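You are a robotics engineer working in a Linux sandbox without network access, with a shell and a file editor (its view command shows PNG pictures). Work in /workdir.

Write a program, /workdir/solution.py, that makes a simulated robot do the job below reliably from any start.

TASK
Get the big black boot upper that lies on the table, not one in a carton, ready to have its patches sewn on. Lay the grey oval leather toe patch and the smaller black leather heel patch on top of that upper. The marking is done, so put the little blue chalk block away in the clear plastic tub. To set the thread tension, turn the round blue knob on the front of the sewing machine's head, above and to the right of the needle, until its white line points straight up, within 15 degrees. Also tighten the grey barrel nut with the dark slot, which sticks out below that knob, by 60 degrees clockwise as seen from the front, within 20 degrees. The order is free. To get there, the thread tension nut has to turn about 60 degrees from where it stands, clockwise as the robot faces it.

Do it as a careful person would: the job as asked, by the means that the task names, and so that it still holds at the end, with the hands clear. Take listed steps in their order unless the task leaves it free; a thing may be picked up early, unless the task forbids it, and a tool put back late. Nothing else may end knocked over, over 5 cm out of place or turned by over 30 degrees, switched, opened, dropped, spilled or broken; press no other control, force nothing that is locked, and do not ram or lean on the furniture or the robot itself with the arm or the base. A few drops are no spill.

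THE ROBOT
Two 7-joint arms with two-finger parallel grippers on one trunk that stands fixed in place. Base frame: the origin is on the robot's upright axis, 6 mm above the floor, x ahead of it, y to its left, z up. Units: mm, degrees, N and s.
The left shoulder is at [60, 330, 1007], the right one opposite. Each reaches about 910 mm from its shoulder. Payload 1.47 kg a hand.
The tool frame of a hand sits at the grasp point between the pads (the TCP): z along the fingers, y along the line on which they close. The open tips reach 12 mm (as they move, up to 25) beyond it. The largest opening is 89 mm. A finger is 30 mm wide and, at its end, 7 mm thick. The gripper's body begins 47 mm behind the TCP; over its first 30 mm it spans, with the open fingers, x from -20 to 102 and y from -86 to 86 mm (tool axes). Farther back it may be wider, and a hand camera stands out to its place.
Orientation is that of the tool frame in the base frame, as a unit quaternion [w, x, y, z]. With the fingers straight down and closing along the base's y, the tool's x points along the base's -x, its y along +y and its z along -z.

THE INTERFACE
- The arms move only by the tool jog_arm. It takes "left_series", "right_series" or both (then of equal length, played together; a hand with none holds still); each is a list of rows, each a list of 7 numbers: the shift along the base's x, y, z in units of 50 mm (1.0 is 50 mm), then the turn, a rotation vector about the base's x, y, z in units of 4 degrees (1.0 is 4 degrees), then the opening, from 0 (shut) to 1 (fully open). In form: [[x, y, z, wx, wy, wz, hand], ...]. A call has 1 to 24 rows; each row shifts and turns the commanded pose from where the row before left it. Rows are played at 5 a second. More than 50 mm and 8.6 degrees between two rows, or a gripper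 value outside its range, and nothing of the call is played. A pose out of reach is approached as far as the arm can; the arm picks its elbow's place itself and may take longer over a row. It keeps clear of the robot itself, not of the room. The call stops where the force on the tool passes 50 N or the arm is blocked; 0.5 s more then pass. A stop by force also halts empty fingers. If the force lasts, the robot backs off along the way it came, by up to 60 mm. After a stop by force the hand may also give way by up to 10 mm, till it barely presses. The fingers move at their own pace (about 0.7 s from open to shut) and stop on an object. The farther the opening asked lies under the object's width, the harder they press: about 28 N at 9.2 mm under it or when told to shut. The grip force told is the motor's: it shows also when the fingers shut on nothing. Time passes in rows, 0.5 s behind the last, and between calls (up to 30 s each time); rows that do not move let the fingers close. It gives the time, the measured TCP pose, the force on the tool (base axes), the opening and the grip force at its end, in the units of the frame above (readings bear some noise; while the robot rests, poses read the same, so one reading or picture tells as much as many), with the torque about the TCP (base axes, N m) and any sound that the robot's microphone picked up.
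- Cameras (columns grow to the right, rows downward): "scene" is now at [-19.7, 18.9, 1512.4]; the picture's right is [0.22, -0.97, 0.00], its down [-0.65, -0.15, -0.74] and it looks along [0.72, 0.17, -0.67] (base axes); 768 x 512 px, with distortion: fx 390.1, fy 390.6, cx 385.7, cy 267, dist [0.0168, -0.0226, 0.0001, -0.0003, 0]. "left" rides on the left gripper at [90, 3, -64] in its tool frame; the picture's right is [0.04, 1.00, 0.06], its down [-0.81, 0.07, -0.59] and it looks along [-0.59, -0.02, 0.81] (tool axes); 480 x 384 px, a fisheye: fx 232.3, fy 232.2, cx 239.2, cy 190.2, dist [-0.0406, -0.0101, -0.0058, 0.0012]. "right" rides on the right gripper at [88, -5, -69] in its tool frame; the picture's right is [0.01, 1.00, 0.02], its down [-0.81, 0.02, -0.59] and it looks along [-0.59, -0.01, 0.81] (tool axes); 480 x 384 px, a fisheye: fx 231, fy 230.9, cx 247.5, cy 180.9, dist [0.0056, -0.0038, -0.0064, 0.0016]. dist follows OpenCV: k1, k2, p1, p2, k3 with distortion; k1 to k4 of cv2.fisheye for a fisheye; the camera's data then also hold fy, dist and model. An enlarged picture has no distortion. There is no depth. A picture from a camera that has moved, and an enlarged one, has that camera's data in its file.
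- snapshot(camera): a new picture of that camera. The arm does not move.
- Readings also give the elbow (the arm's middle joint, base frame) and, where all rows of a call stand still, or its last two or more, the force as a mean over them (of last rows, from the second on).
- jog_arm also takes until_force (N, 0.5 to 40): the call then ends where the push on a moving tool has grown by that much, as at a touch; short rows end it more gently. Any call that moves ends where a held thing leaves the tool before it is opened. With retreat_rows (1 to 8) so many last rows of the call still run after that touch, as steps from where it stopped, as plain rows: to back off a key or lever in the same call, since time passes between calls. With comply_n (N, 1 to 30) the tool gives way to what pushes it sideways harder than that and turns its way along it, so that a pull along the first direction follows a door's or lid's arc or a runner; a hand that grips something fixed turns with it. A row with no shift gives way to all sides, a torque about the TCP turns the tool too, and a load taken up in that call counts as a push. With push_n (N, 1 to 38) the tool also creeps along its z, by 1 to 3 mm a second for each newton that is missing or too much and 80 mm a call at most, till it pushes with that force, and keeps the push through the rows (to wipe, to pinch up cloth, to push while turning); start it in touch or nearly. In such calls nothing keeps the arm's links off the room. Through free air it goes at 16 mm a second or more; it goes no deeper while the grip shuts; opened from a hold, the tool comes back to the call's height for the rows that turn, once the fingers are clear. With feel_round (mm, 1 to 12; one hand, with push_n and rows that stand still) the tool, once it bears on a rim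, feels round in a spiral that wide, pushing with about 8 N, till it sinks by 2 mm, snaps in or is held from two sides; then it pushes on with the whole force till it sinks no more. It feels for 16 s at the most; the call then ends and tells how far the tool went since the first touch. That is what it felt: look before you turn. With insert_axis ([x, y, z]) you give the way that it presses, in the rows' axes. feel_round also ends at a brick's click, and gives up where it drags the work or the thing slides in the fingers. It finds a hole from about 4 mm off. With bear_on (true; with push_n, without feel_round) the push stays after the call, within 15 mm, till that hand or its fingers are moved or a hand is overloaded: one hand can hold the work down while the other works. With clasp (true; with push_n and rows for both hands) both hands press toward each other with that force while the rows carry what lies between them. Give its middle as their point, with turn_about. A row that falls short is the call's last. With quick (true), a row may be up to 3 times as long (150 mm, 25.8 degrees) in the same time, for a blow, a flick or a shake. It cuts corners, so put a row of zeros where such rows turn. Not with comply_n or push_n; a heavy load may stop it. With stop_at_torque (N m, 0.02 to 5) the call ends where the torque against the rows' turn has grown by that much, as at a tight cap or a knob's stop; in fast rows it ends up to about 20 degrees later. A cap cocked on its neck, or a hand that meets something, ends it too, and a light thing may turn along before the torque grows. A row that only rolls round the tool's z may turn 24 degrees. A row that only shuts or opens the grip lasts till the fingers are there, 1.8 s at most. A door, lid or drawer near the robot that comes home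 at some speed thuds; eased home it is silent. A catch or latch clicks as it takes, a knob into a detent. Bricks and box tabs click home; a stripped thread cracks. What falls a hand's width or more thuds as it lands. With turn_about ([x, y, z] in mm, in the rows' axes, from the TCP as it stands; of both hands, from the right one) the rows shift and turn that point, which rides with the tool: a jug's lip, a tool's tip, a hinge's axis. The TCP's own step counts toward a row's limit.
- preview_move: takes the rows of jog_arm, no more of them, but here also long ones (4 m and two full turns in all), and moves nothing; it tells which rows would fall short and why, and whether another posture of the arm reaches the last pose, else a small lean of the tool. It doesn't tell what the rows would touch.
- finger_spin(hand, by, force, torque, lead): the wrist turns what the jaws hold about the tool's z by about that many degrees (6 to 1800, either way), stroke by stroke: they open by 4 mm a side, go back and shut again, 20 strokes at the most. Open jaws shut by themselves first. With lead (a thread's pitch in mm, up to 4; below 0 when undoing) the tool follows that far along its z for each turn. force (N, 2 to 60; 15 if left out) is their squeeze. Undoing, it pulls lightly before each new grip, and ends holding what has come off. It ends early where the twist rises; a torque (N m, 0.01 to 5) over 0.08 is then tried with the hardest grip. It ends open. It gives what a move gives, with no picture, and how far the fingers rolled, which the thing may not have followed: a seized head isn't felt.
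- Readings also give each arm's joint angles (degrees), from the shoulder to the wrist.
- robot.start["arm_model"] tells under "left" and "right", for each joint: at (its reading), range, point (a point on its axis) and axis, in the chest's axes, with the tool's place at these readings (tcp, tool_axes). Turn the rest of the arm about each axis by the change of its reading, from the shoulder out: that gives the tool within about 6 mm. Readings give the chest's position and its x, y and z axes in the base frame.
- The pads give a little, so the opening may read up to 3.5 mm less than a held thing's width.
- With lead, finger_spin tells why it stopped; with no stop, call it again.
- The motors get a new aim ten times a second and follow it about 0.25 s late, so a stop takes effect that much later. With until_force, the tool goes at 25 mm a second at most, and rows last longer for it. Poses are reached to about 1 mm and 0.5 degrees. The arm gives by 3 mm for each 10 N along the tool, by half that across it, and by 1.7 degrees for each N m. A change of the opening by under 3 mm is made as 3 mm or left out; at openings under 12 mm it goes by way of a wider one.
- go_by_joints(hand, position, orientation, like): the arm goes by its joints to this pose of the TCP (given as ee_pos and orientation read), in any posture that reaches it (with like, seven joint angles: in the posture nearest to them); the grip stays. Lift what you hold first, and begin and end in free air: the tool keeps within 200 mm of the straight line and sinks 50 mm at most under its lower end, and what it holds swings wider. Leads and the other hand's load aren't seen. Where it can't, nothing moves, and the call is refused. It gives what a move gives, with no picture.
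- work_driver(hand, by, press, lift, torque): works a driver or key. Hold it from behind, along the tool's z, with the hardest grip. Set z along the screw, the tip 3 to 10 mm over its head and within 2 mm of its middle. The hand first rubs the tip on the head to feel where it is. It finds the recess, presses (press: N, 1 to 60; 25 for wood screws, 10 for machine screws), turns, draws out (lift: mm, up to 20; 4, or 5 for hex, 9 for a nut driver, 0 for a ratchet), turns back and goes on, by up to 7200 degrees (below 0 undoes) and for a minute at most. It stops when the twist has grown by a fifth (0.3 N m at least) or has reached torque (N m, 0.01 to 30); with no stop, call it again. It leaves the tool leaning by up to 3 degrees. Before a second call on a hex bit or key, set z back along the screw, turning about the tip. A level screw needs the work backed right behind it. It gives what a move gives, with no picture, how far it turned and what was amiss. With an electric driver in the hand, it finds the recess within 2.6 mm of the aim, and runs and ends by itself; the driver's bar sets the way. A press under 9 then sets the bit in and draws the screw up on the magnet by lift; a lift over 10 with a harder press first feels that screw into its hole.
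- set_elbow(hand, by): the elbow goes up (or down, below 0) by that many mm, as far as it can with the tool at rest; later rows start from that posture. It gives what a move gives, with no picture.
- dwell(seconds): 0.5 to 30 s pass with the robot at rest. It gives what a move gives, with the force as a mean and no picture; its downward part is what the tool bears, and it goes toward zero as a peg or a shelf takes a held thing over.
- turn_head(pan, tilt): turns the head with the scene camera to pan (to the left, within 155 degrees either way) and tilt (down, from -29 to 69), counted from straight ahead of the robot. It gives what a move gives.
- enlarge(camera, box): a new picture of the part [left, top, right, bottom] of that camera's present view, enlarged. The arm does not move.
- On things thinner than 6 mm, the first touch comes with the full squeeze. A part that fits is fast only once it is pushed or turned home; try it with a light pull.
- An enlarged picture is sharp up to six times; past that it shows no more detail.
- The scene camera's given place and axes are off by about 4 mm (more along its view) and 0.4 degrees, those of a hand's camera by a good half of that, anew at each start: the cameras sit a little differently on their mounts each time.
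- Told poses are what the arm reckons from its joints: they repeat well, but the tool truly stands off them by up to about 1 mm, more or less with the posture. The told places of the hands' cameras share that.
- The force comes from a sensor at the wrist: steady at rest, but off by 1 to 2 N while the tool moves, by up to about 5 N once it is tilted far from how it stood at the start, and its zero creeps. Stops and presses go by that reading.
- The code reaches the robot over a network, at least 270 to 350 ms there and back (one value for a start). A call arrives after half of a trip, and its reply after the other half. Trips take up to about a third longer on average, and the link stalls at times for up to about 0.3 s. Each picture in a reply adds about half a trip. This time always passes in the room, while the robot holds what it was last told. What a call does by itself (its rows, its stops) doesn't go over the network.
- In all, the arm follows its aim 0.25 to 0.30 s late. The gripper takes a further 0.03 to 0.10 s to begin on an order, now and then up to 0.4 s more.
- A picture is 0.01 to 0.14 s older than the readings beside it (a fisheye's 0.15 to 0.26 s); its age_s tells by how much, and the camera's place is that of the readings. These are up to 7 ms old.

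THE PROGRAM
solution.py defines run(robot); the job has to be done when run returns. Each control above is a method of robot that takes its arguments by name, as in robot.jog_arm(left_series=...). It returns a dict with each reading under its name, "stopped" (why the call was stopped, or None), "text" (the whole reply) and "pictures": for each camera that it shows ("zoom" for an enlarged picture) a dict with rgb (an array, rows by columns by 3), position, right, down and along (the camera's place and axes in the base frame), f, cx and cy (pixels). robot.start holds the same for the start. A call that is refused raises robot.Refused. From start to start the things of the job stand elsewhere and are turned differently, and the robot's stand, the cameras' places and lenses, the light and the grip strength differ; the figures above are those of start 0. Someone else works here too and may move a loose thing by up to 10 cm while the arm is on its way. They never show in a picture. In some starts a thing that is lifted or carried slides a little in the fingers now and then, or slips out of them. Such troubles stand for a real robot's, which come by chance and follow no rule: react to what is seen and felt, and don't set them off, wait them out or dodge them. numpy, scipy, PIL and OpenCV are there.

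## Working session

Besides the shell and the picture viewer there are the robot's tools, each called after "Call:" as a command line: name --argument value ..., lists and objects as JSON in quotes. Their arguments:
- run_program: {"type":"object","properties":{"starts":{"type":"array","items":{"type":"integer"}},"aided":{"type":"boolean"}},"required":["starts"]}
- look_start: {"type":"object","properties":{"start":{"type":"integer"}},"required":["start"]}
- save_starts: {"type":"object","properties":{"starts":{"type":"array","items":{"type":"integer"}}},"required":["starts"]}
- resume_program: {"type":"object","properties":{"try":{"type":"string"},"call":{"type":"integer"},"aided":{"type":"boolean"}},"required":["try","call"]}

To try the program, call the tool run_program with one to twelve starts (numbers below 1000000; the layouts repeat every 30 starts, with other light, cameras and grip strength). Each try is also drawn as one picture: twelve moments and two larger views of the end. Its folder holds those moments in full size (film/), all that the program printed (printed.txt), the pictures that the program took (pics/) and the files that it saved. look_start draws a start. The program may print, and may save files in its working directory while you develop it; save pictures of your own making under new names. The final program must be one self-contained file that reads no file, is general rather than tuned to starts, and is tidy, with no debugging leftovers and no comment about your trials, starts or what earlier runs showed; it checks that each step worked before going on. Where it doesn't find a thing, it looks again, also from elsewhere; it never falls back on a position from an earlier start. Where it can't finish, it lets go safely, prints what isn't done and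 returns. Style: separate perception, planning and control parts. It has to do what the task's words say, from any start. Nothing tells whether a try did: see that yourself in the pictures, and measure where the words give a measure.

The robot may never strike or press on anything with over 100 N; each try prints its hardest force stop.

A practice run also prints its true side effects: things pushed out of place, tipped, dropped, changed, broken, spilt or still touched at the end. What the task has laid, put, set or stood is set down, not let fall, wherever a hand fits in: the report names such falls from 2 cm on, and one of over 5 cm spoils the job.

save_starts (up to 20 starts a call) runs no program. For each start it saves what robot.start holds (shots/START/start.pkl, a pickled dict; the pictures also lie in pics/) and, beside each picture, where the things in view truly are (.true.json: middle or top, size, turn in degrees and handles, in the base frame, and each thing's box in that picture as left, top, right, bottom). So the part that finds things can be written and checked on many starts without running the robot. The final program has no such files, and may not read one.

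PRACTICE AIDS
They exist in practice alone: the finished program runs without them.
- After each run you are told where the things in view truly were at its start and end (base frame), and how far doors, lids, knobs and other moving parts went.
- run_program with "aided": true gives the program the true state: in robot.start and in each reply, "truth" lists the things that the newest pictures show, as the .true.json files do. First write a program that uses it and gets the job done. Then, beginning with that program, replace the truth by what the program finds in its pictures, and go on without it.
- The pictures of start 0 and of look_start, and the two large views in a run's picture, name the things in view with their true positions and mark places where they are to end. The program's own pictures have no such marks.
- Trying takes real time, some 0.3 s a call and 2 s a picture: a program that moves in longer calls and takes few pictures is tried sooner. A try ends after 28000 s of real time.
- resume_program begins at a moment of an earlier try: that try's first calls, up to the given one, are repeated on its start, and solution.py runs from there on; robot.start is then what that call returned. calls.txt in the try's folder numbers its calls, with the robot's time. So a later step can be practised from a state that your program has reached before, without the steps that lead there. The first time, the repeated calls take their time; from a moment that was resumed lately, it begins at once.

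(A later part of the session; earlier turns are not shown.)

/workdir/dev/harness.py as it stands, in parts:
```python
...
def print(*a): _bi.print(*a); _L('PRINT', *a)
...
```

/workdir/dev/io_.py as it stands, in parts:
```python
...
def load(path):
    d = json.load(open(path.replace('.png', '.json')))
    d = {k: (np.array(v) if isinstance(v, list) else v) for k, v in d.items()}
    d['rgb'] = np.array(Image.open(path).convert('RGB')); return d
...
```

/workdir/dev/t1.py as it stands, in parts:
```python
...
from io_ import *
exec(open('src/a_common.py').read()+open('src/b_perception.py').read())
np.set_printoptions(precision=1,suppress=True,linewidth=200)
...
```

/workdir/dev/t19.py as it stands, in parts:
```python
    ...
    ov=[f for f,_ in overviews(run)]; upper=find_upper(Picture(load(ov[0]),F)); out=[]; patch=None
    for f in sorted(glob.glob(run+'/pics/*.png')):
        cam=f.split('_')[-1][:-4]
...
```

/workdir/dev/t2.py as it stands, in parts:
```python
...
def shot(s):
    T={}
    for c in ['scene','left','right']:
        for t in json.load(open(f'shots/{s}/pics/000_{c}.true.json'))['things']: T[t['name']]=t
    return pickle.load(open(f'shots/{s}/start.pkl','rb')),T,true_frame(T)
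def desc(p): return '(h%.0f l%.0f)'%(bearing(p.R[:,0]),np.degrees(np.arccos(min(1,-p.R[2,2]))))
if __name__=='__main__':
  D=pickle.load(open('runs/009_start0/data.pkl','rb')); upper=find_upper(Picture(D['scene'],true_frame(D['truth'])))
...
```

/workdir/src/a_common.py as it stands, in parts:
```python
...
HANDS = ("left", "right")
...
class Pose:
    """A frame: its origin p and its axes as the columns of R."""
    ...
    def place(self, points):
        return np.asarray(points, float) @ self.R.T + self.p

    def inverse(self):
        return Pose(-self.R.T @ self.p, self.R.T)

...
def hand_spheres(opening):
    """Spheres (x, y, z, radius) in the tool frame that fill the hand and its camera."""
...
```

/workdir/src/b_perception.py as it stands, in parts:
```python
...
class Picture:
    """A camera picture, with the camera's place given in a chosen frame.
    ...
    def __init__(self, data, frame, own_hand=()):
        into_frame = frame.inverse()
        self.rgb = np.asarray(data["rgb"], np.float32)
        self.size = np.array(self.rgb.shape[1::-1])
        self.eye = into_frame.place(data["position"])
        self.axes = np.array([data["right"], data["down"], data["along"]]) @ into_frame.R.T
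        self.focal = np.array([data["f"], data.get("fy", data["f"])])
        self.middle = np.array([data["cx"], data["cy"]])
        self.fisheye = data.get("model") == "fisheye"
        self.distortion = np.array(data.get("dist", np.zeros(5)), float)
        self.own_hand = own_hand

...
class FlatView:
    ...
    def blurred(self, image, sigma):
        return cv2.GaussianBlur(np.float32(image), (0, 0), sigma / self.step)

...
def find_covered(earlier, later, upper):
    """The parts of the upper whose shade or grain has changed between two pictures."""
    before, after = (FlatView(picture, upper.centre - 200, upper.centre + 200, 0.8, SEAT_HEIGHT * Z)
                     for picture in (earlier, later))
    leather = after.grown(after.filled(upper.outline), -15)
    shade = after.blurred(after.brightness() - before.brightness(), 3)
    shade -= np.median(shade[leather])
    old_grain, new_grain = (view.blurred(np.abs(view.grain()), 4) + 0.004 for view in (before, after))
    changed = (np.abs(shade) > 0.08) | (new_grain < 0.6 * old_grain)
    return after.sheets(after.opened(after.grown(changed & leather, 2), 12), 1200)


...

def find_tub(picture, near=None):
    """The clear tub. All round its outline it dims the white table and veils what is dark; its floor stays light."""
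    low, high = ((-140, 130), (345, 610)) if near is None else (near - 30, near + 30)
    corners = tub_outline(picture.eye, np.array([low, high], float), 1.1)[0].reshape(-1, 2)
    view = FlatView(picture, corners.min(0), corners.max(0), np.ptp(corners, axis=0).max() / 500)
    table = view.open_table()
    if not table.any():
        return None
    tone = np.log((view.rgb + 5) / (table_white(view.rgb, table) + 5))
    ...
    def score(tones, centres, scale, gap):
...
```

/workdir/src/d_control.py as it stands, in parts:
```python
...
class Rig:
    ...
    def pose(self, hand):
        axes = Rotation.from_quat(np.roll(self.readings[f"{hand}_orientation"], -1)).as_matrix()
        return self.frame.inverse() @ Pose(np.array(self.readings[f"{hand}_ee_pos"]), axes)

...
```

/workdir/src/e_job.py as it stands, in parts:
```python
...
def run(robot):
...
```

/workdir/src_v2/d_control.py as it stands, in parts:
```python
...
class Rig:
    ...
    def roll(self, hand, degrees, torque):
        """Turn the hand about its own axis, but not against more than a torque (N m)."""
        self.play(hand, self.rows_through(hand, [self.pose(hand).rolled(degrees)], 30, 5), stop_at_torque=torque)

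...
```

Call:
run_program --starts '[167,168,169,154,160,165]'

```text
start 167: the program ran to its end; ended at 325 s after 169 calls; force stops 0; side effects: none; picture: runs/034_start167/film.png
truly, at the start (base frame, mm): grey toe patch middle [610.0, -230.0, 755.0], its own corners [[586.0, -278.0, 755.0], [651.0, -265.0, 755.0], [624.0, -184.0, 755.0], [580.0, -192.0, 755.0]], 100% lying open; boot upper at the machine middle [683.0, 222.0, 772.0], its own corners [[447.0, 251.0, 700.0], [471.0, 1.0, 713.0], [940.0, 188.0, 759.0], [795.0, 380.0, 755.0]], 93% lying open; black heel patch middle [594.0, -81.0, 755.0], its own corners [[569.0, -127.0, 755.0], [628.0, -120.0, 755.0], [611.0, -35.0, 755.0], [568.0, -40.0, 755.0]], 100% lying open; blue chalk holder middle [718.0, 529.0, 769.0], turned 26.0 degrees; clear tub middle [610.0, 507.0, 793.0], turned 34.0 degrees; blue pre-tension knob middle [677.0, 7.0, 1122.0], turned to -70.0 degrees (shut -90.0, open 90.0); thread tension nut middle [673.0, 53.0, 1051.0], turned to 0.0 degrees (shut -90.0, open 90.0); counter reset key middle [706.0, -212.0, 1114.0], slid to -0.0 (shut 0.0, open 2.0)
truly, at the end (base frame, mm): grey toe patch middle [593.0, 174.0, 785.0], its own corners [[577.0, 123.0, 779.0], [639.0, 146.0, 784.0], [598.0, 221.0, 792.0], [557.0, 206.0, 784.0]], 100% lying open; boot upper at the machine middle [675.0, 227.0, 769.0], its own corners [[443.0, 262.0, 693.0], [465.0, 11.0, 699.0], [931.0, 188.0, 755.0], [790.0, 383.0, 755.0]], 92% lying open; black heel patch middle [670.0, 235.0, 799.0], its own corners [[639.0, 194.0, 789.0], [698.0, 194.0, 783.0], [693.0, 276.0, 808.0], [649.0, 277.0, 809.0]], 100% lying open; blue chalk holder middle [611.0, 509.0, 772.0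], turned 18.0 degrees; clear tub middle [610.0, 507.0, 793.0], turned 34.0 degrees; blue pre-tension knob middle [677.0, 7.0, 1122.0], turned to -0.7 degrees (shut -90.0, open 90.0); thread tension nut middle [673.0, 53.0, 1051.0], turned to 59.5 degrees (shut -90.0, open 90.0)
truly, parts that move: blue pre-tension knob turns from -90 (shut) to 90 (open) degrees: -70 at the start, -70 to -0.7 on the way, -0.7 at the end; thread tension nut turns from -90 (shut) to 90 (open) degrees: 0 at the start, 0 to 59.5 on the way, 59.5 at the end; counter reset key slides from 0 (shut) to 2 (open) mm: -0 at the start, -0 to -0 on the way, -0 at the end; thread take-up slides from 0 (shut) to 45 (open) mm: -0 at the start, -0 to -0 on the way, -0 at the end; half-stitch key slides from 0 (shut) to 2 (open) mm: -0 at the start, -0 to -0 on the way, -0 at the end; large stitch key slides from 0 (shut) to 2 (open) mm: -0 at the start, -0 to -0 on the way, -0 at the end; presser bar slides from 0 (shut) to 12 (open) mm: -0 at the start, -0 to -0 on the way, -0 at the end; roller foot turns from 0 (shut) to 360 (open) degrees: -0 at the start, -0 to -0 on the way, -0 at the end

start 168: the program ran to its end; ended at 345 s after 179 calls; force stops 0; side effects: none; picture: runs/034_start168/film.png
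truly, at the start (base frame, mm): grey toe patch middle [504.0, -293.0, 771.0], its own corners [[476.0, -339.0, 771.0], [542.0, -332.0, 771.0], [522.0, -248.0, 771.0], [477.0, -253.0, 771.0]], 100% lying open; boot upper at the machine middle [615.0, 151.0, 788.0], its own corners [[382.0, 200.0, 715.0], [385.0, -51.0, 729.0], [868.0, 95.0, 774.0], [740.0, 299.0, 770.0]], 93% lying open; black heel patch middle [500.0, -143.0, 771.0], its own corners [[472.0, -187.0, 771.0], [531.0, -186.0, 771.0], [521.0, -99.0, 771.0], [478.0, -100.0, 771.0]], 100% lying open; blue chalk holder middle [556.0, 409.0, 784.0], turned 8.0 degrees; clear tub middle [818.0, 393.0, 809.0], turned -87.0 degrees; blue pre-tension knob middle [590.0, -63.0, 1138.0], turned to -70.0 degrees (shut -90.0, open 90.0); thread tension nut middle [591.0, -16.0, 1066.0], turned to 0.0 degrees (shut -90.0, open 90.0); thread take-up middle [604.0, 24.0, 1182.0], slid to -0.0 (shut 0.0, open 45.0); large stitch key middle [615.0, 0.0, 1022.0], slid to -0.0 (shut 0.0, open 2.0); counter reset key middle [601.0, -284.0, 1130.0], slid to -0.0 (shut 0.0, open 2.0); presser bar middle [646.0, 55.0, 996.0], slid to -0.0 (shut 0.0, open 12.0); back-tack key middle [602.0, -320.0, 1130.0], slid to -0.0 (shut 0.0, open 2.0); roller foot middle [641.0, 60.0, 966.0], turned to -0.0 degrees (shut 0.0, open 360.0); power switch middle [601.0, -359.0, 1132.0], turned to 12.0 degrees (shut -12.0, open 12.0)
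truly, at the end (base frame, mm): grey toe patch middle [512.0, 130.0, 800.0], its own corners [[515.0, 76.0, 797.0], [565.0, 120.0, 806.0], [501.0, 177.0, 803.0], [468.0, 148.0, 794.0]], 100% lying open; boot upper at the machine middle [608.0, 157.0, 785.0], its own corners [[378.0, 211.0, 709.0], [380.0, -40.0, 714.0], [859.0, 96.0, 771.0], [735.0, 302.0, 770.0]], 92% lying open; black heel patch middle [593.0, 160.0, 813.0], its own corners [[558.0, 122.0, 804.0], [617.0, 116.0, 799.0], [619.0, 199.0, 825.0], [576.0, 204.0, 823.0]], 100% lying open; blue chalk holder middle [836.0, 396.0, 788.0], turned 7.0 degrees; clear tub middle [819.0, 394.0, 809.0], turned -86.0 degrees; blue pre-tension knob middle [590.0, -63.0, 1138.0], turned to -0.9 degrees (shut -90.0, open 90.0); thread tension nut middle [591.0, -16.0, 1066.0], turned to 59.5 degrees (shut -90.0, open 90.0)
truly, parts that move: blue pre-tension knob turns from -90 (shut) to 90 (open) degrees: -70 at the start, -70 to -0.9 on the way, -0.9 at the end; thread tension nut turns from -90 (shut) to 90 (open) degrees: 0 at the start, 0 to 59.5 on the way, 59.5 at the end; thread take-up slides from 0 (shut) to 45 (open) mm: -0 at the start, -0 to -0 on the way, -0 at the end; large stitch key slides from 0 (shut) to 2 (open) mm: -0 at the start, -0 to -0 on the way, -0 at the end; counter reset key slides from 0 (shut) to 2 (open) mm: -0 at the start, -0 to -0 on the way, -0 at the end; presser bar slides from 0 (shut) to 12 (open) mm: -0 at the start, -0 to -0 on the way, -0 at the end; back-tack key slides from 0 (shut) to 2 (open) mm: -0 at the start, -0 to -0 on the way, -0 at the end; roller foot turns from 0 (shut) to 360 (open) degrees: -0 at the start, -0 to -0 on the way, -0 at the end

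start 169: the program ran to its end; ended at 378 s after 205 calls; force stops 0; side effects: none; picture: runs/034_start169/film.png
truly, at the start (base frame, mm): grey toe patch middle [516.0, -283.0, 754.0], its own corners [[486.0, -329.0, 754.0], [553.0, -323.0, 754.0], [534.0, -239.0, 754.0], [489.0, -243.0, 754.0]], 100% lying open; boot upper at the machine middle [635.0, 159.0, 771.0], its own corners [[403.0, 212.0, 699.0], [401.0, -40.0, 713.0], [887.0, 98.0, 758.0], [763.0, 304.0, 754.0]], 93% lying open; black heel patch middle [515.0, -133.0, 754.0], its own corners [[485.0, -177.0, 754.0], [545.0, -176.0, 754.0], [536.0, -90.0, 754.0], [493.0, -90.0, 754.0]], 100% lying open; blue chalk holder middle [836.0, 371.0, 768.0], turned -34.0 degrees; clear tub middle [793.0, 532.0, 791.0], turned 68.0 degrees; blue pre-tension knob middle [606.0, -55.0, 1121.0], turned to -70.0 degrees (shut -90.0, open 90.0); thread tension nut middle [607.0, -8.0, 1050.0], turned to 0.0 degrees (shut -90.0, open 90.0); thread take-up middle [622.0, 31.0, 1165.0], slid to -0.0 (shut 0.0, open 45.0); counter reset key middle [613.0, -276.0, 1113.0], slid to -0.0 (shut 0.0, open 2.0); half-stitch key middle [632.0, 8.0, 1026.0], slid to -0.0 (shut 0.0, open 2.0); back-tack key middle [613.0, -312.0, 1113.0], slid to -0.0 (shut 0.0, open 2.0); large stitch key middle [632.0, 7.0, 1006.0], slid to -0.0 (shut 0.0, open 2.0); power switch middle [611.0, -351.0, 1116.0], turned to 12.0 degrees (shut -12.0, open 12.0); stitch length dial middle [627.0, -308.0, 1013.0], turned to 0.0 degrees (shut -60.0, open 60.0); presser bar middle [664.0, 62.0, 980.0], slid to -0.0 (shut 0.0, open 12.0); roller foot middle [659.0, 67.0, 950.0], turned to -0.0 degrees (shut 0.0, open 360.0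)
truly, at the end (base frame, mm): grey toe patch middle [536.0, 123.0, 784.0], its own corners [[523.0, 70.0, 779.0], [584.0, 98.0, 786.0], [538.0, 170.0, 790.0], [498.0, 152.0, 780.0]], 100% lying open; boot upper at the machine middle [631.0, 161.0, 769.0], its own corners [[399.0, 218.0, 698.0], [399.0, -33.0, 703.0], [882.0, 98.0, 754.0], [761.0, 305.0, 754.0]], 92% lying open; black heel patch middle [627.0, 172.0, 799.0], its own corners [[593.0, 133.0, 789.0], [652.0, 129.0, 783.0], [652.0, 212.0, 808.0], [609.0, 216.0, 809.0]], 100% lying open; blue chalk holder middle [808.0, 537.0, 771.0], turned 11.0 degrees; clear tub middle [795.0, 533.0, 791.0], turned 69.0 degrees; blue pre-tension knob middle [606.0, -55.0, 1121.0], turned to -0.7 degrees (shut -90.0, open 90.0); thread tension nut middle [607.0, -8.0, 1050.0], turned to 59.6 degrees (shut -90.0, open 90.0)
truly, parts that move: blue pre-tension knob turns from -90 (shut) to 90 (open) degrees: -70 at the start, -70 to -0.7 on the way, -0.7 at the end; thread tension nut turns from -90 (shut) to 90 (open) degrees: 0 at the start, 0 to 59.6 on the way, 59.6 at the end; thread take-up slides from 0 (shut) to 45 (open) mm: -0 at the start, -0 to -0 on the way, -0 at the end; counter reset key slides from 0 (shut) to 2 (open) mm: -0 at the start, -0 to -0 on the way, -0 at the end; half-stitch key slides from 0 (shut) to 2 (open) mm: -0 at the start, -0 to -0 on the way, -0 at the end; back-tack key slides from 0 (shut) to 2 (open) mm: -0 at the start, -0 to -0 on the way, -0 at the end; large stitch key slides from 0 (shut) to 2 (open) mm: -0 at the start, -0 to -0 on the way, -0 at the end; power switch turns from -12 (shut) to 12 (open) degrees: 12 at the start, 12 to 12 on the way, 12 at the end
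Trouble in putting the chalk into the tub: it slipped out of the fingers.

start 154: the program ran to its end; ended at 324 s after 177 calls; force stops 0; side effects: none; picture: runs/034_start154/film.png
truly, at the start (base frame, mm): grey toe patch middle [625.0, -371.0, 768.0], its own corners [[594.0, -415.0, 768.0], [660.0, -412.0, 768.0], [645.0, -327.0, 768.0], [601.0, -329.0, 768.0]], 100% lying open; boot upper at the machine middle [763.0, 66.0, 785.0], its own corners [[534.0, 129.0, 712.0], [521.0, -122.0, 726.0], [1013.0, -6.0, 771.0], [898.0, 205.0, 767.0]], 93% lying open; black heel patch middle [631.0, -221.0, 768.0], its own corners [[599.0, -263.0, 768.0], [659.0, -265.0, 768.0], [654.0, -178.0, 768.0], [611.0, -177.0, 768.0]], 100% lying open; blue chalk holder middle [670.0, 374.0, 781.0], turned 94.0 degrees; clear tub middle [835.0, 379.0, 805.0], turned -139.0 degrees; blue pre-tension knob middle [726.0, -146.0, 1135.0], turned to -70.0 degrees (shut -90.0, open 90.0); thread tension nut middle [729.0, -100.0, 1063.0], turned to 0.0 degrees (shut -90.0, open 90.0); counter reset key middle [723.0, -367.0, 1127.0], slid to -0.0 (shut 0.0, open 2.0)
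truly, at the end (base frame, mm): grey toe patch middle [659.0, 43.0, 797.0], its own corners [[647.0, -9.0, 792.0], [707.0, 19.0, 799.0], [661.0, 91.0, 802.0], [621.0, 73.0, 792.0]], 100% lying open; boot upper at the machine middle [757.0, 71.0, 782.0], its own corners [[531.0, 140.0, 707.0], [517.0, -111.0, 712.0], [1004.0, -5.0, 768.0], [893.0, 208.0, 767.0]], 92% lying open; black heel patch middle [760.0, 70.0, 808.0], its own corners [[738.0, 25.0, 794.0], [796.0, 35.0, 792.0], [775.0, 114.0, 821.0], [732.0, 107.0, 820.0]], 100% lying open; blue chalk holder middle [850.0, 383.0, 785.0], turned 5.0 degrees; clear tub middle [838.0, 380.0, 805.0], turned -139.0 degrees; blue pre-tension knob middle [726.0, -146.0, 1135.0], turned to -1.0 degrees (shut -90.0, open 90.0); thread tension nut middle [729.0, -100.0, 1063.0], turned to 59.6 degrees (shut -90.0, open 90.0)
truly, parts that move: blue pre-tension knob turns from -90 (shut) to 90 (open) degrees: -70 at the start, -70 to -1 on the way, -1 at the end; thread tension nut turns from -90 (shut) to 90 (open) degrees: 0 at the start, 0 to 59.6 on the way, 59.6 at the end; counter reset key slides from 0 (shut) to 2 (open) mm: -0 at the start, -0 to -0 on the way, -0 at the end; thread take-up slides from 0 (shut) to 45 (open) mm: -0 at the start, -0 to -0 on the way, -0 at the end; half-stitch key slides from 0 (shut) to 2 (open) mm: -0 at the start, -0 to -0 on the way, -0 at the end; large stitch key slides from 0 (shut) to 2 (open) mm: -0 at the start, -0 to -0 on the way, -0 at the end; needle bar slides from 0 (shut) to 28 (open) mm: -0 at the start, -0 to -0 on the way, -0 at the end; presser bar slides from 0 (shut) to 12 (open) mm: -0 at the start, -0 to -0 on the way, -0 at the end

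start 160: the program ran to its end; ended at 392 s after 202 calls; force stops 0; side effects: none; picture: runs/034_start160/film.png
truly, at the start (base frame, mm): grey toe patch middle [484.0, -438.0, 753.0], its own corners [[457.0, -485.0, 753.0], [523.0, -476.0, 753.0], [500.0, -393.0, 753.0], [456.0, -399.0, 753.0]], 100% lying open; boot upper at the machine middle [581.0, 9.0, 770.0], its own corners [[347.0, 51.0, 698.0], [357.0, -200.0, 712.0], [836.0, -39.0, 757.0], [702.0, 160.0, 753.0]], 93% lying open; black heel patch middle [476.0, -288.0, 753.0], its own corners [[448.0, -333.0, 753.0], [508.0, -330.0, 753.0], [495.0, -244.0, 753.0], [452.0, -246.0, 753.0]], 100% lying open; blue chalk holder middle [652.0, 299.0, 767.0], turned -136.0 degrees; clear tub middle [863.0, 373.0, 792.0], turned -1.0 degrees; blue pre-tension knob middle [563.0, -205.0, 1120.0], turned to -70.0 degrees (shut -90.0, open 90.0); thread tension nut middle [562.0, -159.0, 1049.0], turned to 0.0 degrees (shut -90.0, open 90.0); foot lifter lever middle [681.0, -40.0, 1062.0], turned to 0.0 degrees (shut 0.0, open 60.0); half-stitch key middle [586.0, -142.0, 1025.0], slid to -0.0 (shut 0.0, open 2.0); large stitch key middle [586.0, -142.0, 1005.0], slid to -0.0 (shut 0.0, open 2.0); presser bar middle [615.0, -86.0, 979.0], slid to -0.0 (shut 0.0, open 12.0); roller foot middle [610.0, -81.0, 949.0], turned to -0.0 degrees (shut 0.0, open 360.0); counter reset key middle [581.0, -426.0, 1112.0], slid to -0.0 (shut 0.0, open 2.0)
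truly, at the end (base frame, mm): grey toe patch middle [486.0, -21.0, 785.0], its own corners [[469.0, -72.0, 778.0], [532.0, -51.0, 785.0], [494.0, 26.0, 791.0], [452.0, 12.0, 781.0]], 100% lying open; boot upper at the machine middle [579.0, 11.0, 769.0], its own corners [[344.0, 56.0, 699.0], [356.0, -195.0, 704.0], [833.0, -39.0, 753.0], [701.0, 161.0, 753.0]], 92% lying open; black heel patch middle [566.0, 17.0, 797.0], its own corners [[552.0, -32.0, 784.0], [608.0, -12.0, 786.0], [573.0, 63.0, 809.0], [532.0, 50.0, 805.0]], 100% lying open; blue chalk holder middle [876.0, 374.0, 771.0], turned -174.0 degrees; clear tub middle [866.0, 374.0, 792.0], turned -1.0 degrees; blue pre-tension knob middle [563.0, -205.0, 1120.0], turned to -0.5 degrees (shut -90.0, open 90.0); thread tension nut middle [562.0, -159.0, 1049.0], turned to 59.8 degrees (shut -90.0, open 90.0)
truly, parts that move: blue pre-tension knob turns from -90 (shut) to 90 (open) degrees: -70 at the start, -70 to -0.5 on the way, -0.5 at the end; thread tension nut turns from -90 (shut) to 90 (open) degrees: 0 at the start, 0 to 59.8 on the way, 59.8 at the end; foot lifter lever turns from 0 (shut) to 60 (open) degrees: 0 at the start, 0 to 0 on the way, 0 at the end; half-stitch key slides from 0 (shut) to 2 (open) mm: -0 at the start, -0 to -0 on the way, -0 at the end; large stitch key slides from 0 (shut) to 2 (open) mm: -0 at the start, -0 to -0 on the way, -0 at the end; presser bar slides from 0 (shut) to 12 (open) mm: -0 at the start, -0 to -0 on the way, -0 at the end; roller foot turns from 0 (shut) to 360 (open) degrees: -0 at the start, -0 to -0 on the way, -0 at the end; counter reset key slides from 0 (shut) to 2 (open) mm: -0 at the start, -0 to -0 on the way, -0 at the end

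start 165: the program ran to its end; ended at 389 s after 198 calls; force stops 0; side effects: none; picture: runs/034_start165/film.png
truly, at the start (base frame, mm): grey toe patch middle [567.0, 312.0, 751.0], its own corners [[584.0, 260.0, 751.0], [621.0, 316.0, 751.0], [543.0, 354.0, 751.0], [519.0, 316.0, 751.0]], 100% lying open; boot upper at the machine middle [294.0, 679.0, 768.0], its own corners [[109.0, 530.0, 696.0], [305.0, 373.0, 709.0], [498.0, 839.0, 755.0], [259.0, 870.0, 751.0]], 93% lying open; black heel patch middle [449.0, 404.0, 751.0], its own corners [[464.0, 354.0, 751.0], [501.0, 401.0, 751.0], [428.0, 448.0, 751.0], [401.0, 414.0, 751.0]], 100% lying open; blue chalk holder middle [57.0, 736.0, 764.0], turned 152.0 degrees; clear tub middle [163.0, 1066.0, 788.0], turned -75.0 degrees; blue pre-tension knob middle [444.0, 525.0, 1118.0], turned to -70.0 degrees (shut -90.0, open 90.0); thread tension nut middle [408.0, 554.0, 1047.0], turned to 0.0 degrees (shut -90.0, open 90.0)
truly, at the end (base frame, mm): grey toe patch middle [255.0, 580.0, 781.0], its own corners [[292.0, 541.0, 776.0], [301.0, 607.0, 784.0], [216.0, 608.0, 785.0], [209.0, 564.0, 775.0]], 100% lying open; boot upper at the machine middle [290.0, 678.0, 766.0], its own corners [[101.0, 532.0, 695.0], [298.0, 375.0, 699.0], [496.0, 835.0, 751.0], [258.0, 869.0, 751.0]], 92% lying open; black heel patch middle [276.0, 672.0, 795.0], its own corners [[287.0, 622.0, 785.0], [326.0, 667.0, 780.0], [260.0, 716.0, 805.0], [230.0, 684.0, 802.0]], 100% lying open; blue chalk holder middle [162.0, 1084.0, 768.0], turned 84.0 degrees; clear tub middle [162.0, 1068.0, 788.0], turned -76.0 degrees; blue pre-tension knob middle [444.0, 525.0, 1118.0], turned to -0.8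 degrees (shut -90.0, open 90.0); thread tension nut middle [408.0, 554.0, 1047.0], turned to 57.8 degrees (shut -90.0, open 90.0)
truly, parts that move: blue pre-tension knob turns from -90 (shut) to 90 (open) degrees: -70 at the start, -70 to -0.8 on the way, -0.8 at the end; thread tension nut turns from -90 (shut) to 90 (open) degrees: 0 at the start, 0 to 57.8 on the way, 57.8 at the end; half-stitch key slides from 0 (shut) to 2 (open) mm: -0 at the start, -0 to -0 on the way, -0 at the end; needle lamp key slides from 0 (shut) to 2 (open) mm: -0 at the start, -0 to -0 on the way, -0 at the end; large stitch key slides from 0 (shut) to 2 (open) mm: -0 at the start, -0 to -0 on the way, -0 at the end; thread take-up slides from 0 (shut) to 45 (open) mm: -0 at the start, -0 to -0 on the way, -0 at the end; presser bar slides from 0 (shut) to 12 (open) mm: -0 at the start, -0 to -0 on the way, -0 at the end; needle bar slides from 0 (shut) to 28 (open) mm: -0 at the start, -0 to -0 on the way, -0 at the end
```

Call:
run_program --starts '[20,21,22,23,24]'

```text
start 20: the program ran to its end; ended at 443 s after 243 calls; force stops 0; side effects: none; picture: runs/035_start20/film.png
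truly, at the start (base frame, mm): grey toe patch middle [572.0, -326.0, 763.0], its own corners [[543.0, -372.0, 763.0], [609.0, -364.0, 763.0], [589.0, -281.0, 763.0], [545.0, -286.0, 763.0]], 100% lying open; boot upper at the machine middle [684.0, 118.0, 780.0], its own corners [[452.0, 168.0, 708.0], [453.0, -84.0, 721.0], [937.0, 61.0, 767.0], [810.0, 265.0, 763.0]], 93% lying open; black heel patch middle [569.0, -176.0, 763.0], its own corners [[540.0, -220.0, 763.0], [599.0, -218.0, 763.0], [590.0, -132.0, 763.0], [546.0, -133.0, 763.0]], 100% lying open; blue chalk holder middle [849.0, 349.0, 776.0], turned -109.0 degrees; clear tub middle [590.0, 462.0, 800.0], turned 73.0 degrees; blue pre-tension knob middle [659.0, -96.0, 1130.0], turned to -70.0 degrees (shut -90.0, open 90.0); thread tension nut middle [659.0, -49.0, 1059.0], turned to 0.0 degrees (shut -90.0, open 90.0); counter reset key middle [669.0, -317.0, 1122.0], slid to -0.0 (shut 0.0, open 2.0); half-stitch key middle [684.0, -33.0, 1034.0], slid to -0.0 (shut 0.0, open 2.0); large stitch key middle [684.0, -33.0, 1015.0], slid to -0.0 (shut 0.0, open 2.0); back-tack key middle [670.0, -353.0, 1122.0], slid to -0.0 (shut 0.0, open 2.0); power switch middle [668.0, -392.0, 1125.0], turned to 12.0 degrees (shut -12.0, open 12.0); presser bar middle [715.0, 22.0, 988.0], slid to -0.0 (shut 0.0, open 12.0); stitch length dial middle [683.0, -348.0, 1022.0], turned to 0.0 degrees (shut -60.0, open 60.0)
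truly, at the end (base frame, mm): grey toe patch middle [583.0, 83.0, 792.0], its own corners [[574.0, 30.0, 787.0], [632.0, 61.0, 794.0], [583.0, 131.0, 797.0], [544.0, 111.0, 788.0]], 100% lying open; boot upper at the machine middle [677.0, 124.0, 777.0], its own corners [[448.0, 180.0, 702.0], [448.0, -71.0, 707.0], [928.0, 61.0, 763.0], [806.0, 268.0, 763.0]], 92% lying open; black heel patch middle [670.0, 120.0, 804.0], its own corners [[632.0, 85.0, 795.0], [690.0, 75.0, 785.0], [700.0, 156.0, 813.0], [657.0, 164.0, 817.0]], 100% lying open; blue chalk holder middle [604.0, 461.0, 774.0], turned -92.0 degrees; clear tub middle [590.0, 462.0, 800.0], turned 73.0 degrees; blue pre-tension knob middle [659.0, -96.0, 1130.0], turned to -0.8 degrees (shut -90.0, open 90.0); thread tension nut middle [659.0, -49.0, 1059.0], turned to 59.6 degrees (shut -90.0, open 90.0)
truly, parts that move: blue pre-tension knob turns from -90 (shut) to 90 (open) degrees: -70 at the start, -70 to -0.8 on the way, -0.8 at the end; thread tension nut turns from -90 (shut) to 90 (open) degrees: 0 at the start, 0 to 59.6 on the way, 59.6 at the end; counter reset key slides from 0 (shut) to 2 (open) mm: -0 at the start, -0 to -0 on the way, -0 at the end; half-stitch key slides from 0 (shut) to 2 (open) mm: -0 at the start, -0 to -0 on the way, -0 at the end; large stitch key slides from 0 (shut) to 2 (open) mm: -0 at the start, -0 to -0 on the way, -0 at the end; back-tack key slides from 0 (shut) to 2 (open) mm: -0 at the start, -0 to -0 on the way, -0 at the end; power switch turns from -12 (shut) to 12 (open) degrees: 12 at the start, 12 to 12 on the way, 12 at the end; presser bar slides from 0 (shut) to 12 (open) mm: -0 at the start, -0 to -0 on the way, -0 at the end
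Trouble in putting the chalk into the tub: the tub is no longer to be seen.
Trouble in putting the chalk into the tub: the chalk is no longer where it was.

start 21: the program ran to its end; ended at 335 s after 181 calls; force stops 0; side effects: none; picture: runs/035_start21/film.png
truly, at the start (base frame, mm): grey toe patch middle [595.0, -289.0, 752.0], its own corners [[568.0, -336.0, 752.0], [634.0, -327.0, 752.0], [612.0, -244.0, 752.0], [567.0, -250.0, 752.0]], 100% lying open; boot upper at the machine middle [697.0, 157.0, 769.0], its own corners [[463.0, 201.0, 696.0], [471.0, -50.0, 710.0], [951.0, 106.0, 755.0], [819.0, 307.0, 752.0]], 93% lying open; black heel patch middle [588.0, -139.0, 752.0], its own corners [[561.0, -184.0, 752.0], [620.0, -181.0, 752.0], [608.0, -95.0, 752.0], [565.0, -97.0, 752.0]], 100% lying open; blue chalk holder middle [719.0, 437.0, 766.0], turned -116.0 degrees; clear tub middle [772.0, 518.0, 791.0], turned 2.0 degrees; blue pre-tension knob middle [677.0, -57.0, 1119.0], turned to -70.0 degrees (shut -90.0, open 90.0); thread tension nut middle [676.0, -11.0, 1047.0], turned to 0.0 degrees (shut -90.0, open 90.0); counter reset key middle [692.0, -278.0, 1111.0], slid to -0.0 (shut 0.0, open 2.0); back-tack key middle [694.0, -314.0, 1111.0], slid to -0.0 (shut 0.0, open 2.0); power switch middle [693.0, -353.0, 1113.0], turned to 12.0 degrees (shut -12.0, open 12.0); large stitch key middle [700.0, 6.0, 1004.0], slid to -0.0 (shut 0.0, open 2.0); stitch length dial middle [707.0, -309.0, 1011.0], turned to 0.0 degrees (shut -60.0, open 60.0)
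truly, at the end (base frame, mm): grey toe patch middle [601.0, 118.0, 781.0], its own corners [[597.0, 64.0, 777.0], [652.0, 100.0, 784.0], [596.0, 165.0, 787.0], [559.0, 141.0, 777.0]], 100% lying open; boot upper at the machine middle [692.0, 160.0, 766.0], its own corners [[460.0, 209.0, 694.0], [468.0, -43.0, 699.0], [945.0, 105.0, 752.0], [817.0, 308.0, 752.0]], 92% lying open; black heel patch middle [693.0, 160.0, 793.0], its own corners [[673.0, 113.0, 779.0], [731.0, 127.0, 777.0], [705.0, 205.0, 806.0], [663.0, 195.0, 805.0]], 100% lying open; blue chalk holder middle [789.0, 523.0, 770.0], turned -161.0 degrees; clear tub middle [773.0, 519.0, 791.0], turned 2.0 degrees; blue pre-tension knob middle [677.0, -57.0, 1119.0], turned to -0.9 degrees (shut -90.0, open 90.0); thread tension nut middle [676.0, -11.0, 1047.0], turned to 59.4 degrees (shut -90.0, open 90.0)
truly, parts that move: blue pre-tension knob turns from -90 (shut) to 90 (open) degrees: -70 at the start, -70.2 to -0.9 on the way, -0.9 at the end; thread tension nut turns from -90 (shut) to 90 (open) degrees: 0 at the start, -0.1 to 59.4 on the way, 59.4 at the end; counter reset key slides from 0 (shut) to 2 (open) mm: -0 at the start, -0 to -0 on the way, -0 at the end; back-tack key slides from 0 (shut) to 2 (open) mm: -0 at the start, -0 to -0 on the way, -0 at the end; power switch turns from -12 (shut) to 12 (open) degrees: 12 at the start, 12 to 12 on the way, 12 at the end; large stitch key slides from 0 (shut) to 2 (open) mm: -0 at the start, -0 to -0 on the way, -0 at the end; stitch length dial turns from -60 (shut) to 60 (open) degrees: 0 at the start, 0 to 0 on the way, 0 at the end; thread take-up slides from 0 (shut) to 45 (open) mm: -0 at the start, -0 to -0 on the way, -0 at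 the end

start 22: the program ran to its end; ended at 527 s after 283 calls; force stops 0; side effects: none; picture: runs/035_start22/film.png
truly, at the start (base frame, mm): grey toe patch middle [251.0, -677.0, 762.0], its own corners [[199.0, -691.0, 762.0], [253.0, -731.0, 762.0], [294.0, -656.0, 762.0], [258.0, -629.0, 762.0]], 100% lying open; boot upper at the machine middle [634.0, -426.0, 779.0], its own corners [[496.0, -232.0, 706.0], [328.0, -419.0, 720.0], [782.0, -639.0, 765.0], [826.0, -403.0, 761.0]], 93% lying open; black heel patch middle [350.0, -564.0, 762.0], its own corners [[299.0, -577.0, 762.0], [344.0, -616.0, 762.0], [395.0, -546.0, 762.0], [363.0, -517.0, 762.0]], 100% lying open; blue chalk holder middle [771.0, -274.0, 776.0], turned 172.0 degrees; clear tub middle [901.0, -323.0, 801.0], turned -53.0 degrees; blue pre-tension knob middle [471.0, -567.0, 1129.0], turned to -70.0 degrees (shut -90.0, open 90.0); thread tension nut middle [503.0, -533.0, 1057.0], turned to 0.0 degrees (shut -90.0, open 90.0)
truly, at the end (base frame, mm): grey toe patch middle [552.0, -385.0, 796.0], its own corners [[507.0, -414.0, 788.0], [569.0, -437.0, 796.0], [587.0, -353.0, 807.0], [546.0, -338.0, 796.0]], 100% lying open; boot upper at the machine middle [633.0, -422.0, 776.0], its own corners [[499.0, -224.0, 706.0], [331.0, -412.0, 710.0], [777.0, -637.0, 762.0], [826.0, -402.0, 761.0]], 93% lying open; black heel patch middle [629.0, -407.0, 806.0], its own corners [[585.0, -432.0, 792.0], [638.0, -458.0, 795.0], [666.0, -379.0, 817.0], [627.0, -359.0, 813.0]], 100% lying open; blue chalk holder middle [910.0, -324.0, 774.0], turned 1.0 degrees; clear tub middle [903.0, -321.0, 801.0], turned -53.0 degrees; blue pre-tension knob middle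 [471.0, -567.0, 1129.0], turned to -0.5 degrees (shut -90.0, open 90.0); thread tension nut middle [503.0, -533.0, 1057.0], turned to 58.8 degrees (shut -90.0, open 90.0); brown pull tab middle [-25.0, -1020.0, 762.0], its own corners [[-63.0, -968.0, 762.0], [-81.0, -989.0, 762.0], [13.0, -1071.0, 762.0], [31.0, -1051.0, 762.0]], 100% lying open
truly, parts that move: blue pre-tension knob turns from -90 (shut) to 90 (open) degrees: -70 at the start, -70 to -0.5 on the way, -0.5 at the end; thread tension nut turns from -90 (shut) to 90 (open) degrees: 0 at the start, 0 to 58.8 on the way, 58.8 at the end; counter reset key slides from 0 (shut) to 2 (open) mm: -0 at the start, -0 to -0 on the way, -0 at the end; thread take-up slides from 0 (shut) to 45 (open) mm: -0 at the start, -0 to -0 on the way, -0 at the end; back-tack key slides from 0 (shut) to 2 (open) mm: -0 at the start, -0 to -0 on the way, -0 at the end; power switch turns from -12 (shut) to 12 (open) degrees: 12 at the start, 12 to 12 on the way, 12 at the end; handwheel turns from 0 (shut) to 360 (open) degrees: 0 at the start, 0 to 0 on the way, 0 at the end; stitch length dial turns from -60 (shut) to 60 (open) degrees: 0 at the start, 0 to 0 on the way, 0 at the end
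Trouble in putting the chalk into the tub: it slipped out of the fingers.
Trouble in putting the chalk into the tub: the right hand fell short of its aim.
Trouble in putting the chalk into the tub: the tub is no longer to be seen.
Trouble in putting the chalk into the tub: stopped (right hand): the arm was blocked; the commanded pose is now the measured one.
Trouble in putting the chalk into the tub: the fingers met something beside the chalk.
Trouble in putting the chalk into the tub: the tub is no longer to be seen.

start 23: the program ran to its end; ended at 314 s after 168 calls; force stops 0; side effects: none; picture: runs/035_start23/film.png
truly, at the start (base frame, mm): grey toe patch middle [638.0, -218.0, 764.0], its own corners [[614.0, -266.0, 764.0], [679.0, -253.0, 764.0], [651.0, -171.0, 764.0], [607.0, -181.0, 764.0]], 100% lying open; boot upper at the machine middle [705.0, 235.0, 781.0], its own corners [[469.0, 261.0, 708.0], [496.0, 11.0, 722.0], [962.0, 204.0, 767.0], [815.0, 394.0, 763.0]], 93% lying open; black heel patch middle [620.0, -69.0, 764.0], its own corners [[595.0, -115.0, 764.0], [654.0, -108.0, 764.0], [636.0, -23.0, 764.0], [593.0, -29.0, 764.0]], 100% lying open; blue chalk holder middle [603.0, 604.0, 777.0], turned -154.0 degrees; clear tub middle [821.0, 559.0, 801.0], turned -139.0 degrees; blue pre-tension knob middle [702.0, 20.0, 1131.0], turned to -70.0 degrees (shut -90.0, open 90.0); thread tension nut middle [697.0, 66.0, 1059.0], turned to 0.0 degrees (shut -90.0, open 90.0)
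truly, at the end (base frame, mm): grey toe patch middle [613.0, 198.0, 794.0], its own corners [[595.0, 147.0, 787.0], [658.0, 168.0, 794.0], [620.0, 245.0, 802.0], [578.0, 231.0, 793.0]], 100% lying open; boot upper at the machine middle [698.0, 239.0, 778.0], its own corners [[464.0, 272.0, 703.0], [489.0, 22.0, 708.0], [954.0, 203.0, 764.0], [811.0, 396.0, 763.0]], 92% lying open; black heel patch middle [691.0, 250.0, 808.0], its own corners [[657.0, 211.0, 799.0], [716.0, 207.0, 793.0], [717.0, 290.0, 817.0], [674.0, 294.0, 817.0]], 100% lying open; blue chalk holder middle [836.0, 566.0, 781.0], turned -161.0 degrees; clear tub middle [822.0, 560.0, 801.0], turned -139.0 degrees; blue pre-tension knob middle [702.0, 20.0, 1131.0], turned to -0.6 degrees (shut -90.0, open 90.0); thread tension nut middle [697.0, 66.0, 1059.0], turned to 59.9 degrees (shut -90.0, open 90.0)
truly, parts that move: blue pre-tension knob turns from -90 (shut) to 90 (open) degrees: -70 at the start, -70 to -0.6 on the way, -0.6 at the end; thread tension nut turns from -90 (shut) to 90 (open) degrees: 0 at the start, 0 to 59.9 on the way, 59.9 at the end; counter reset key slides from 0 (shut) to 2 (open) mm: -0 at the start, -0 to -0 on the way, -0 at the end; half-stitch key slides from 0 (shut) to 2 (open) mm: -0 at the start, -0 to -0 on the way, -0 at the end; large stitch key slides from 0 (shut) to 2 (open) mm: -0 at the start, -0 to -0 on the way, -0 at the end; presser bar slides from 0 (shut) to 12 (open) mm: -0 at the start, -0 to -0 on the way, -0 at the end; roller foot turns from 0 (shut) to 360 (open) degrees: -0 at the start, -0 to -0 on the way, -0 at the end; hook cover turns from 0 (shut) to 120 (open) degrees: -0 at the start, -0 to -0 on the way, -0 at the end

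start 24: the program ran to its end; ended at 314 s after 166 calls; force stops 0; side effects: none; picture: runs/035_start24/film.png
truly, at the start (base frame, mm): grey toe patch middle [560.0, -293.0, 759.0], its own corners [[535.0, -341.0, 759.0], [601.0, -329.0, 759.0], [574.0, -247.0, 759.0], [530.0, -256.0, 759.0]], 100% lying open; boot upper at the machine middle [635.0, 158.0, 776.0], its own corners [[399.0, 188.0, 704.0], [422.0, -62.0, 717.0], [892.0, 123.0, 763.0], [748.0, 315.0, 759.0]], 93% lying open; black heel patch middle [544.0, -144.0, 759.0], its own corners [[519.0, -190.0, 759.0], [578.0, -184.0, 759.0], [562.0, -99.0, 759.0], [518.0, -103.0, 759.0]], 100% lying open; blue chalk holder middle [640.0, 534.0, 772.0], turned 58.0 degrees; clear tub middle [551.0, 418.0, 796.0], turned 174.0 degrees; blue pre-tension knob middle [628.0, -57.0, 1126.0], turned to -70.0 degrees (shut -90.0, open 90.0); thread tension nut middle [624.0, -11.0, 1055.0], turned to 0.0 degrees (shut -90.0, open 90.0); counter reset key middle [656.0, -276.0, 1118.0], slid to -0.0 (shut 0.0, open 2.0); half-stitch key middle [647.0, 8.0, 1030.0], slid to -0.0 (shut 0.0, open 2.0)
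truly, at the end (base frame, mm): grey toe patch middle [531.0, 118.0, 788.0], its own corners [[530.0, 64.0, 783.0], [583.0, 103.0, 792.0], [523.0, 165.0, 792.0], [488.0, 139.0, 781.0]], 100% lying open; boot upper at the machine middle [631.0, 160.0, 774.0], its own corners [[395.0, 194.0, 703.0], [419.0, -56.0, 707.0], [887.0, 121.0, 759.0], [746.0, 316.0, 759.0]], 92% lying open; black heel patch middle [618.0, 166.0, 803.0], its own corners [[588.0, 124.0, 793.0], [647.0, 125.0, 788.0], [641.0, 208.0, 814.0], [597.0, 208.0, 813.0]], 100% lying open; blue chalk holder middle [551.0, 419.0, 776.0], turned 10.0 degrees; clear tub middle [551.0, 418.0, 796.0], turned 174.0 degrees; blue pre-tension knob middle [628.0, -57.0, 1126.0], turned to -0.6 degrees (shut -90.0, open 90.0); thread tension nut middle [624.0, -11.0, 1055.0], turned to 59.6 degrees (shut -90.0, open 90.0)
truly, parts that move: blue pre-tension knob turns from -90 (shut) to 90 (open) degrees: -70 at the start, -70 to -0.6 on the way, -0.6 at the end; thread tension nut turns from -90 (shut) to 90 (open) degrees: 0 at the start, 0 to 59.6 on the way, 59.6 at the end; counter reset key slides from 0 (shut) to 2 (open) mm: -0 at the start, -0 to -0 on the way, -0 at the end; half-stitch key slides from 0 (shut) to 2 (open) mm: -0 at the start, -0 to -0 on the way, -0 at the end; thread take-up slides from 0 (shut) to 45 (open) mm: -0 at the start, -0 to -0 on the way, -0 at the end; presser bar slides from 0 (shut) to 12 (open) mm: -0 at the start, -0 to -0 on the way, -0 at the end; back-tack key slides from 0 (shut) to 2 (open) mm: -0 at the start, -0 to -0 on the way, -0 at the end; large stitch key slides from 0 (shut) to 2 (open) mm: -0 at the start, -0 to -0 on the way, -0 at the end
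```

```bash
cd /workdir && cp solution.py solution_v1_11of11.py && cp -r src src_v6 && ls runs/035_start22; sed -n 1,3p runs/035_start22/calls.txt | cut -c1-300; sed -n 78,84p runs/035_start22/calls.txt | cut -c1-200
```

```text
calls.txt
film
film.png
pics
printed.txt
solution.py
1 1.8 s go_by_joints
2 5.3 s go_by_joints
3 7.4 s go_by_joints
78 142.6 s jog_arm
79 144.5 s jog_arm
80 146.6 s jog_arm
81 148.3 s jog_arm
82 151.5 s go_by_joints
83 152.7 s jog_arm
84 153.1 s snapshot
```

View /workdir/runs/035_start22/film.png

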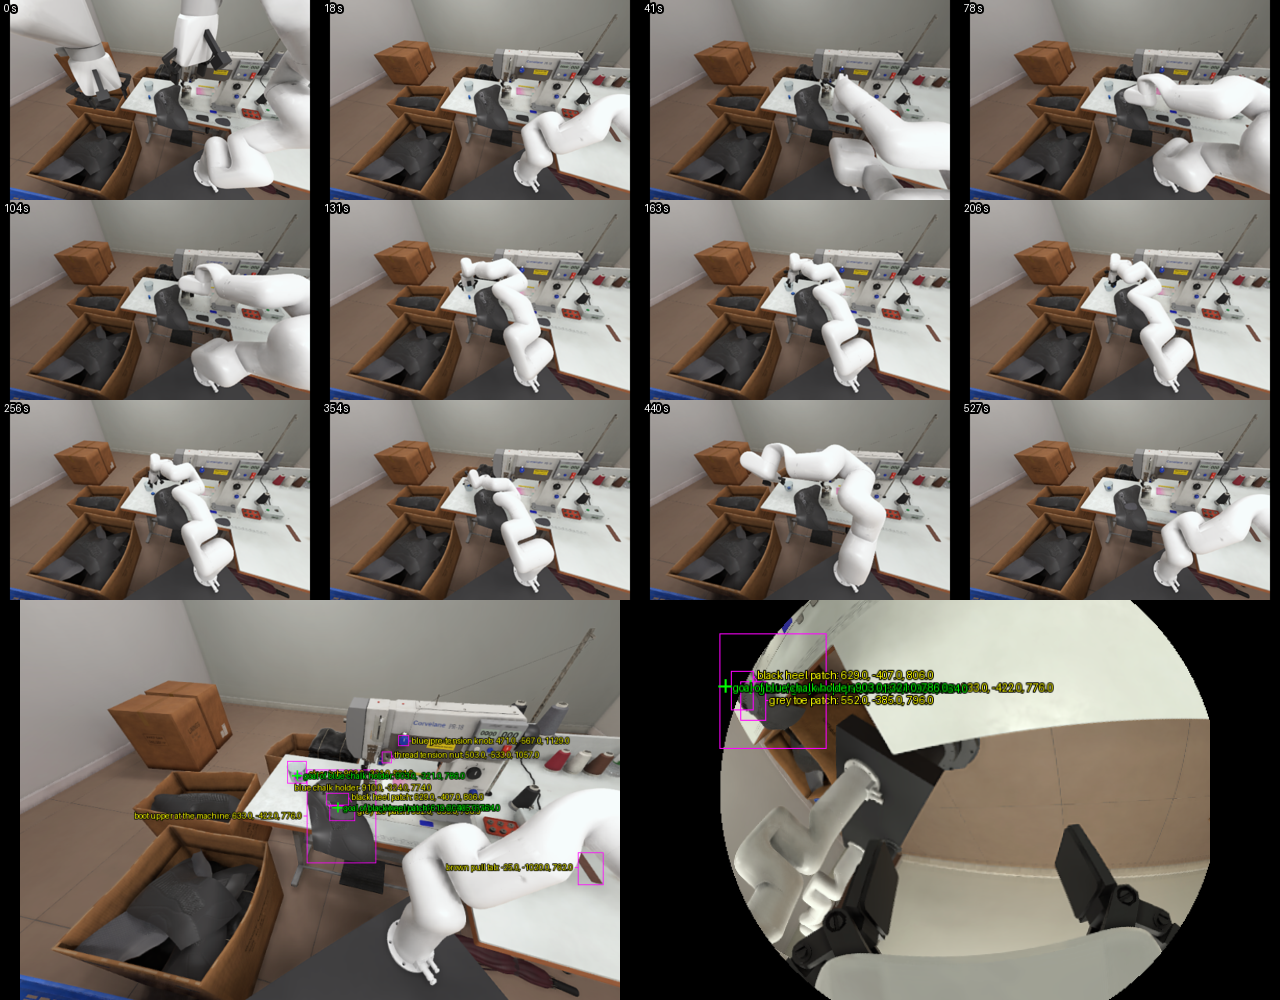

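```bash
cd /workdir && cat > dev/t21.py <<'EOF'
import sys,re; sys.path.insert(0,'dev')
import t2
from t2 import *
from io_ import load,mont
src=open('src/b_perception.py').read(); src=src[src.index('def find_tub'):]
exec(re.sub(r'return tub if .*','return tub, float(score(view.blurred(tone, 1.2), tub.centre, tub.scale, 3))',src).replace('def find_tub','def raw_tub'))
def campose(d): return Pose(np.array(d['position']),np.array([d['right'],d['down'],d['along']]).T)
def pics(run,a,b):
    s=int(run.split('start')[1]); d,T,F=shot(s if glob.glob(f'shots/{s}') else s%30)
    for f in sorted(glob.glob(run+'/pics/*.png')):
        n=int(f.split('/')[-1][:3]); cam=f.split('_')[-1][:-4]
        if not a<=n<=b: continue
        data=load(f); tp=None; own=()
        if cam in HANDS:
            tool=Pose(np.array(d[cam+'_ee_pos']),Rotation.from_quat(np.roll(d[cam+'_orientation'],-1)).as_matrix()); tic=campose(d['pictures'][cam]).inverse()@tool
            tp=F.inverse()@campose(data)@tic; sp=hand_spheres(89 if tp.p[2]>300 else 25); own=np.c_[tp.place(sp[:,:3]),sp[:,3]]
        yield n,Picture(data,F,own),tp,F.inverse().place(T['clear tub']['centre'])[:2]
if __name__=='__main__':
    for n,p,tp,tub in pics(sys.argv[1],int(sys.argv[2]),int(sys.argv[3])):
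        if tp is not None and tp.p[2]<300:
            t,s=raw_tub(p,tub+3) or (None,0); print(n,tp.p,desc(tp),'tub',t and (t.centre-tub,round(float(t.scale),2)),round(s,2))
    print(tub)
EOF
true
```

```text
(no output)
```

Call:
save_starts --starts '[20,21,22,23,24]'

```text
shots/20: start.pkl, pics/000_scene.true.json, pics/000_right.true.json, pics/000_left.true.json
shots/21: start.pkl, pics/000_scene.true.json, pics/000_right.true.json, pics/000_left.true.json
shots/22: start.pkl, pics/000_scene.true.json, pics/000_right.true.json, pics/000_left.true.json
shots/23: start.pkl, pics/000_scene.true.json, pics/000_right.true.json, pics/000_left.true.json
shots/24: start.pkl, pics/000_scene.true.json, pics/000_right.true.json, pics/000_left.true.json
```

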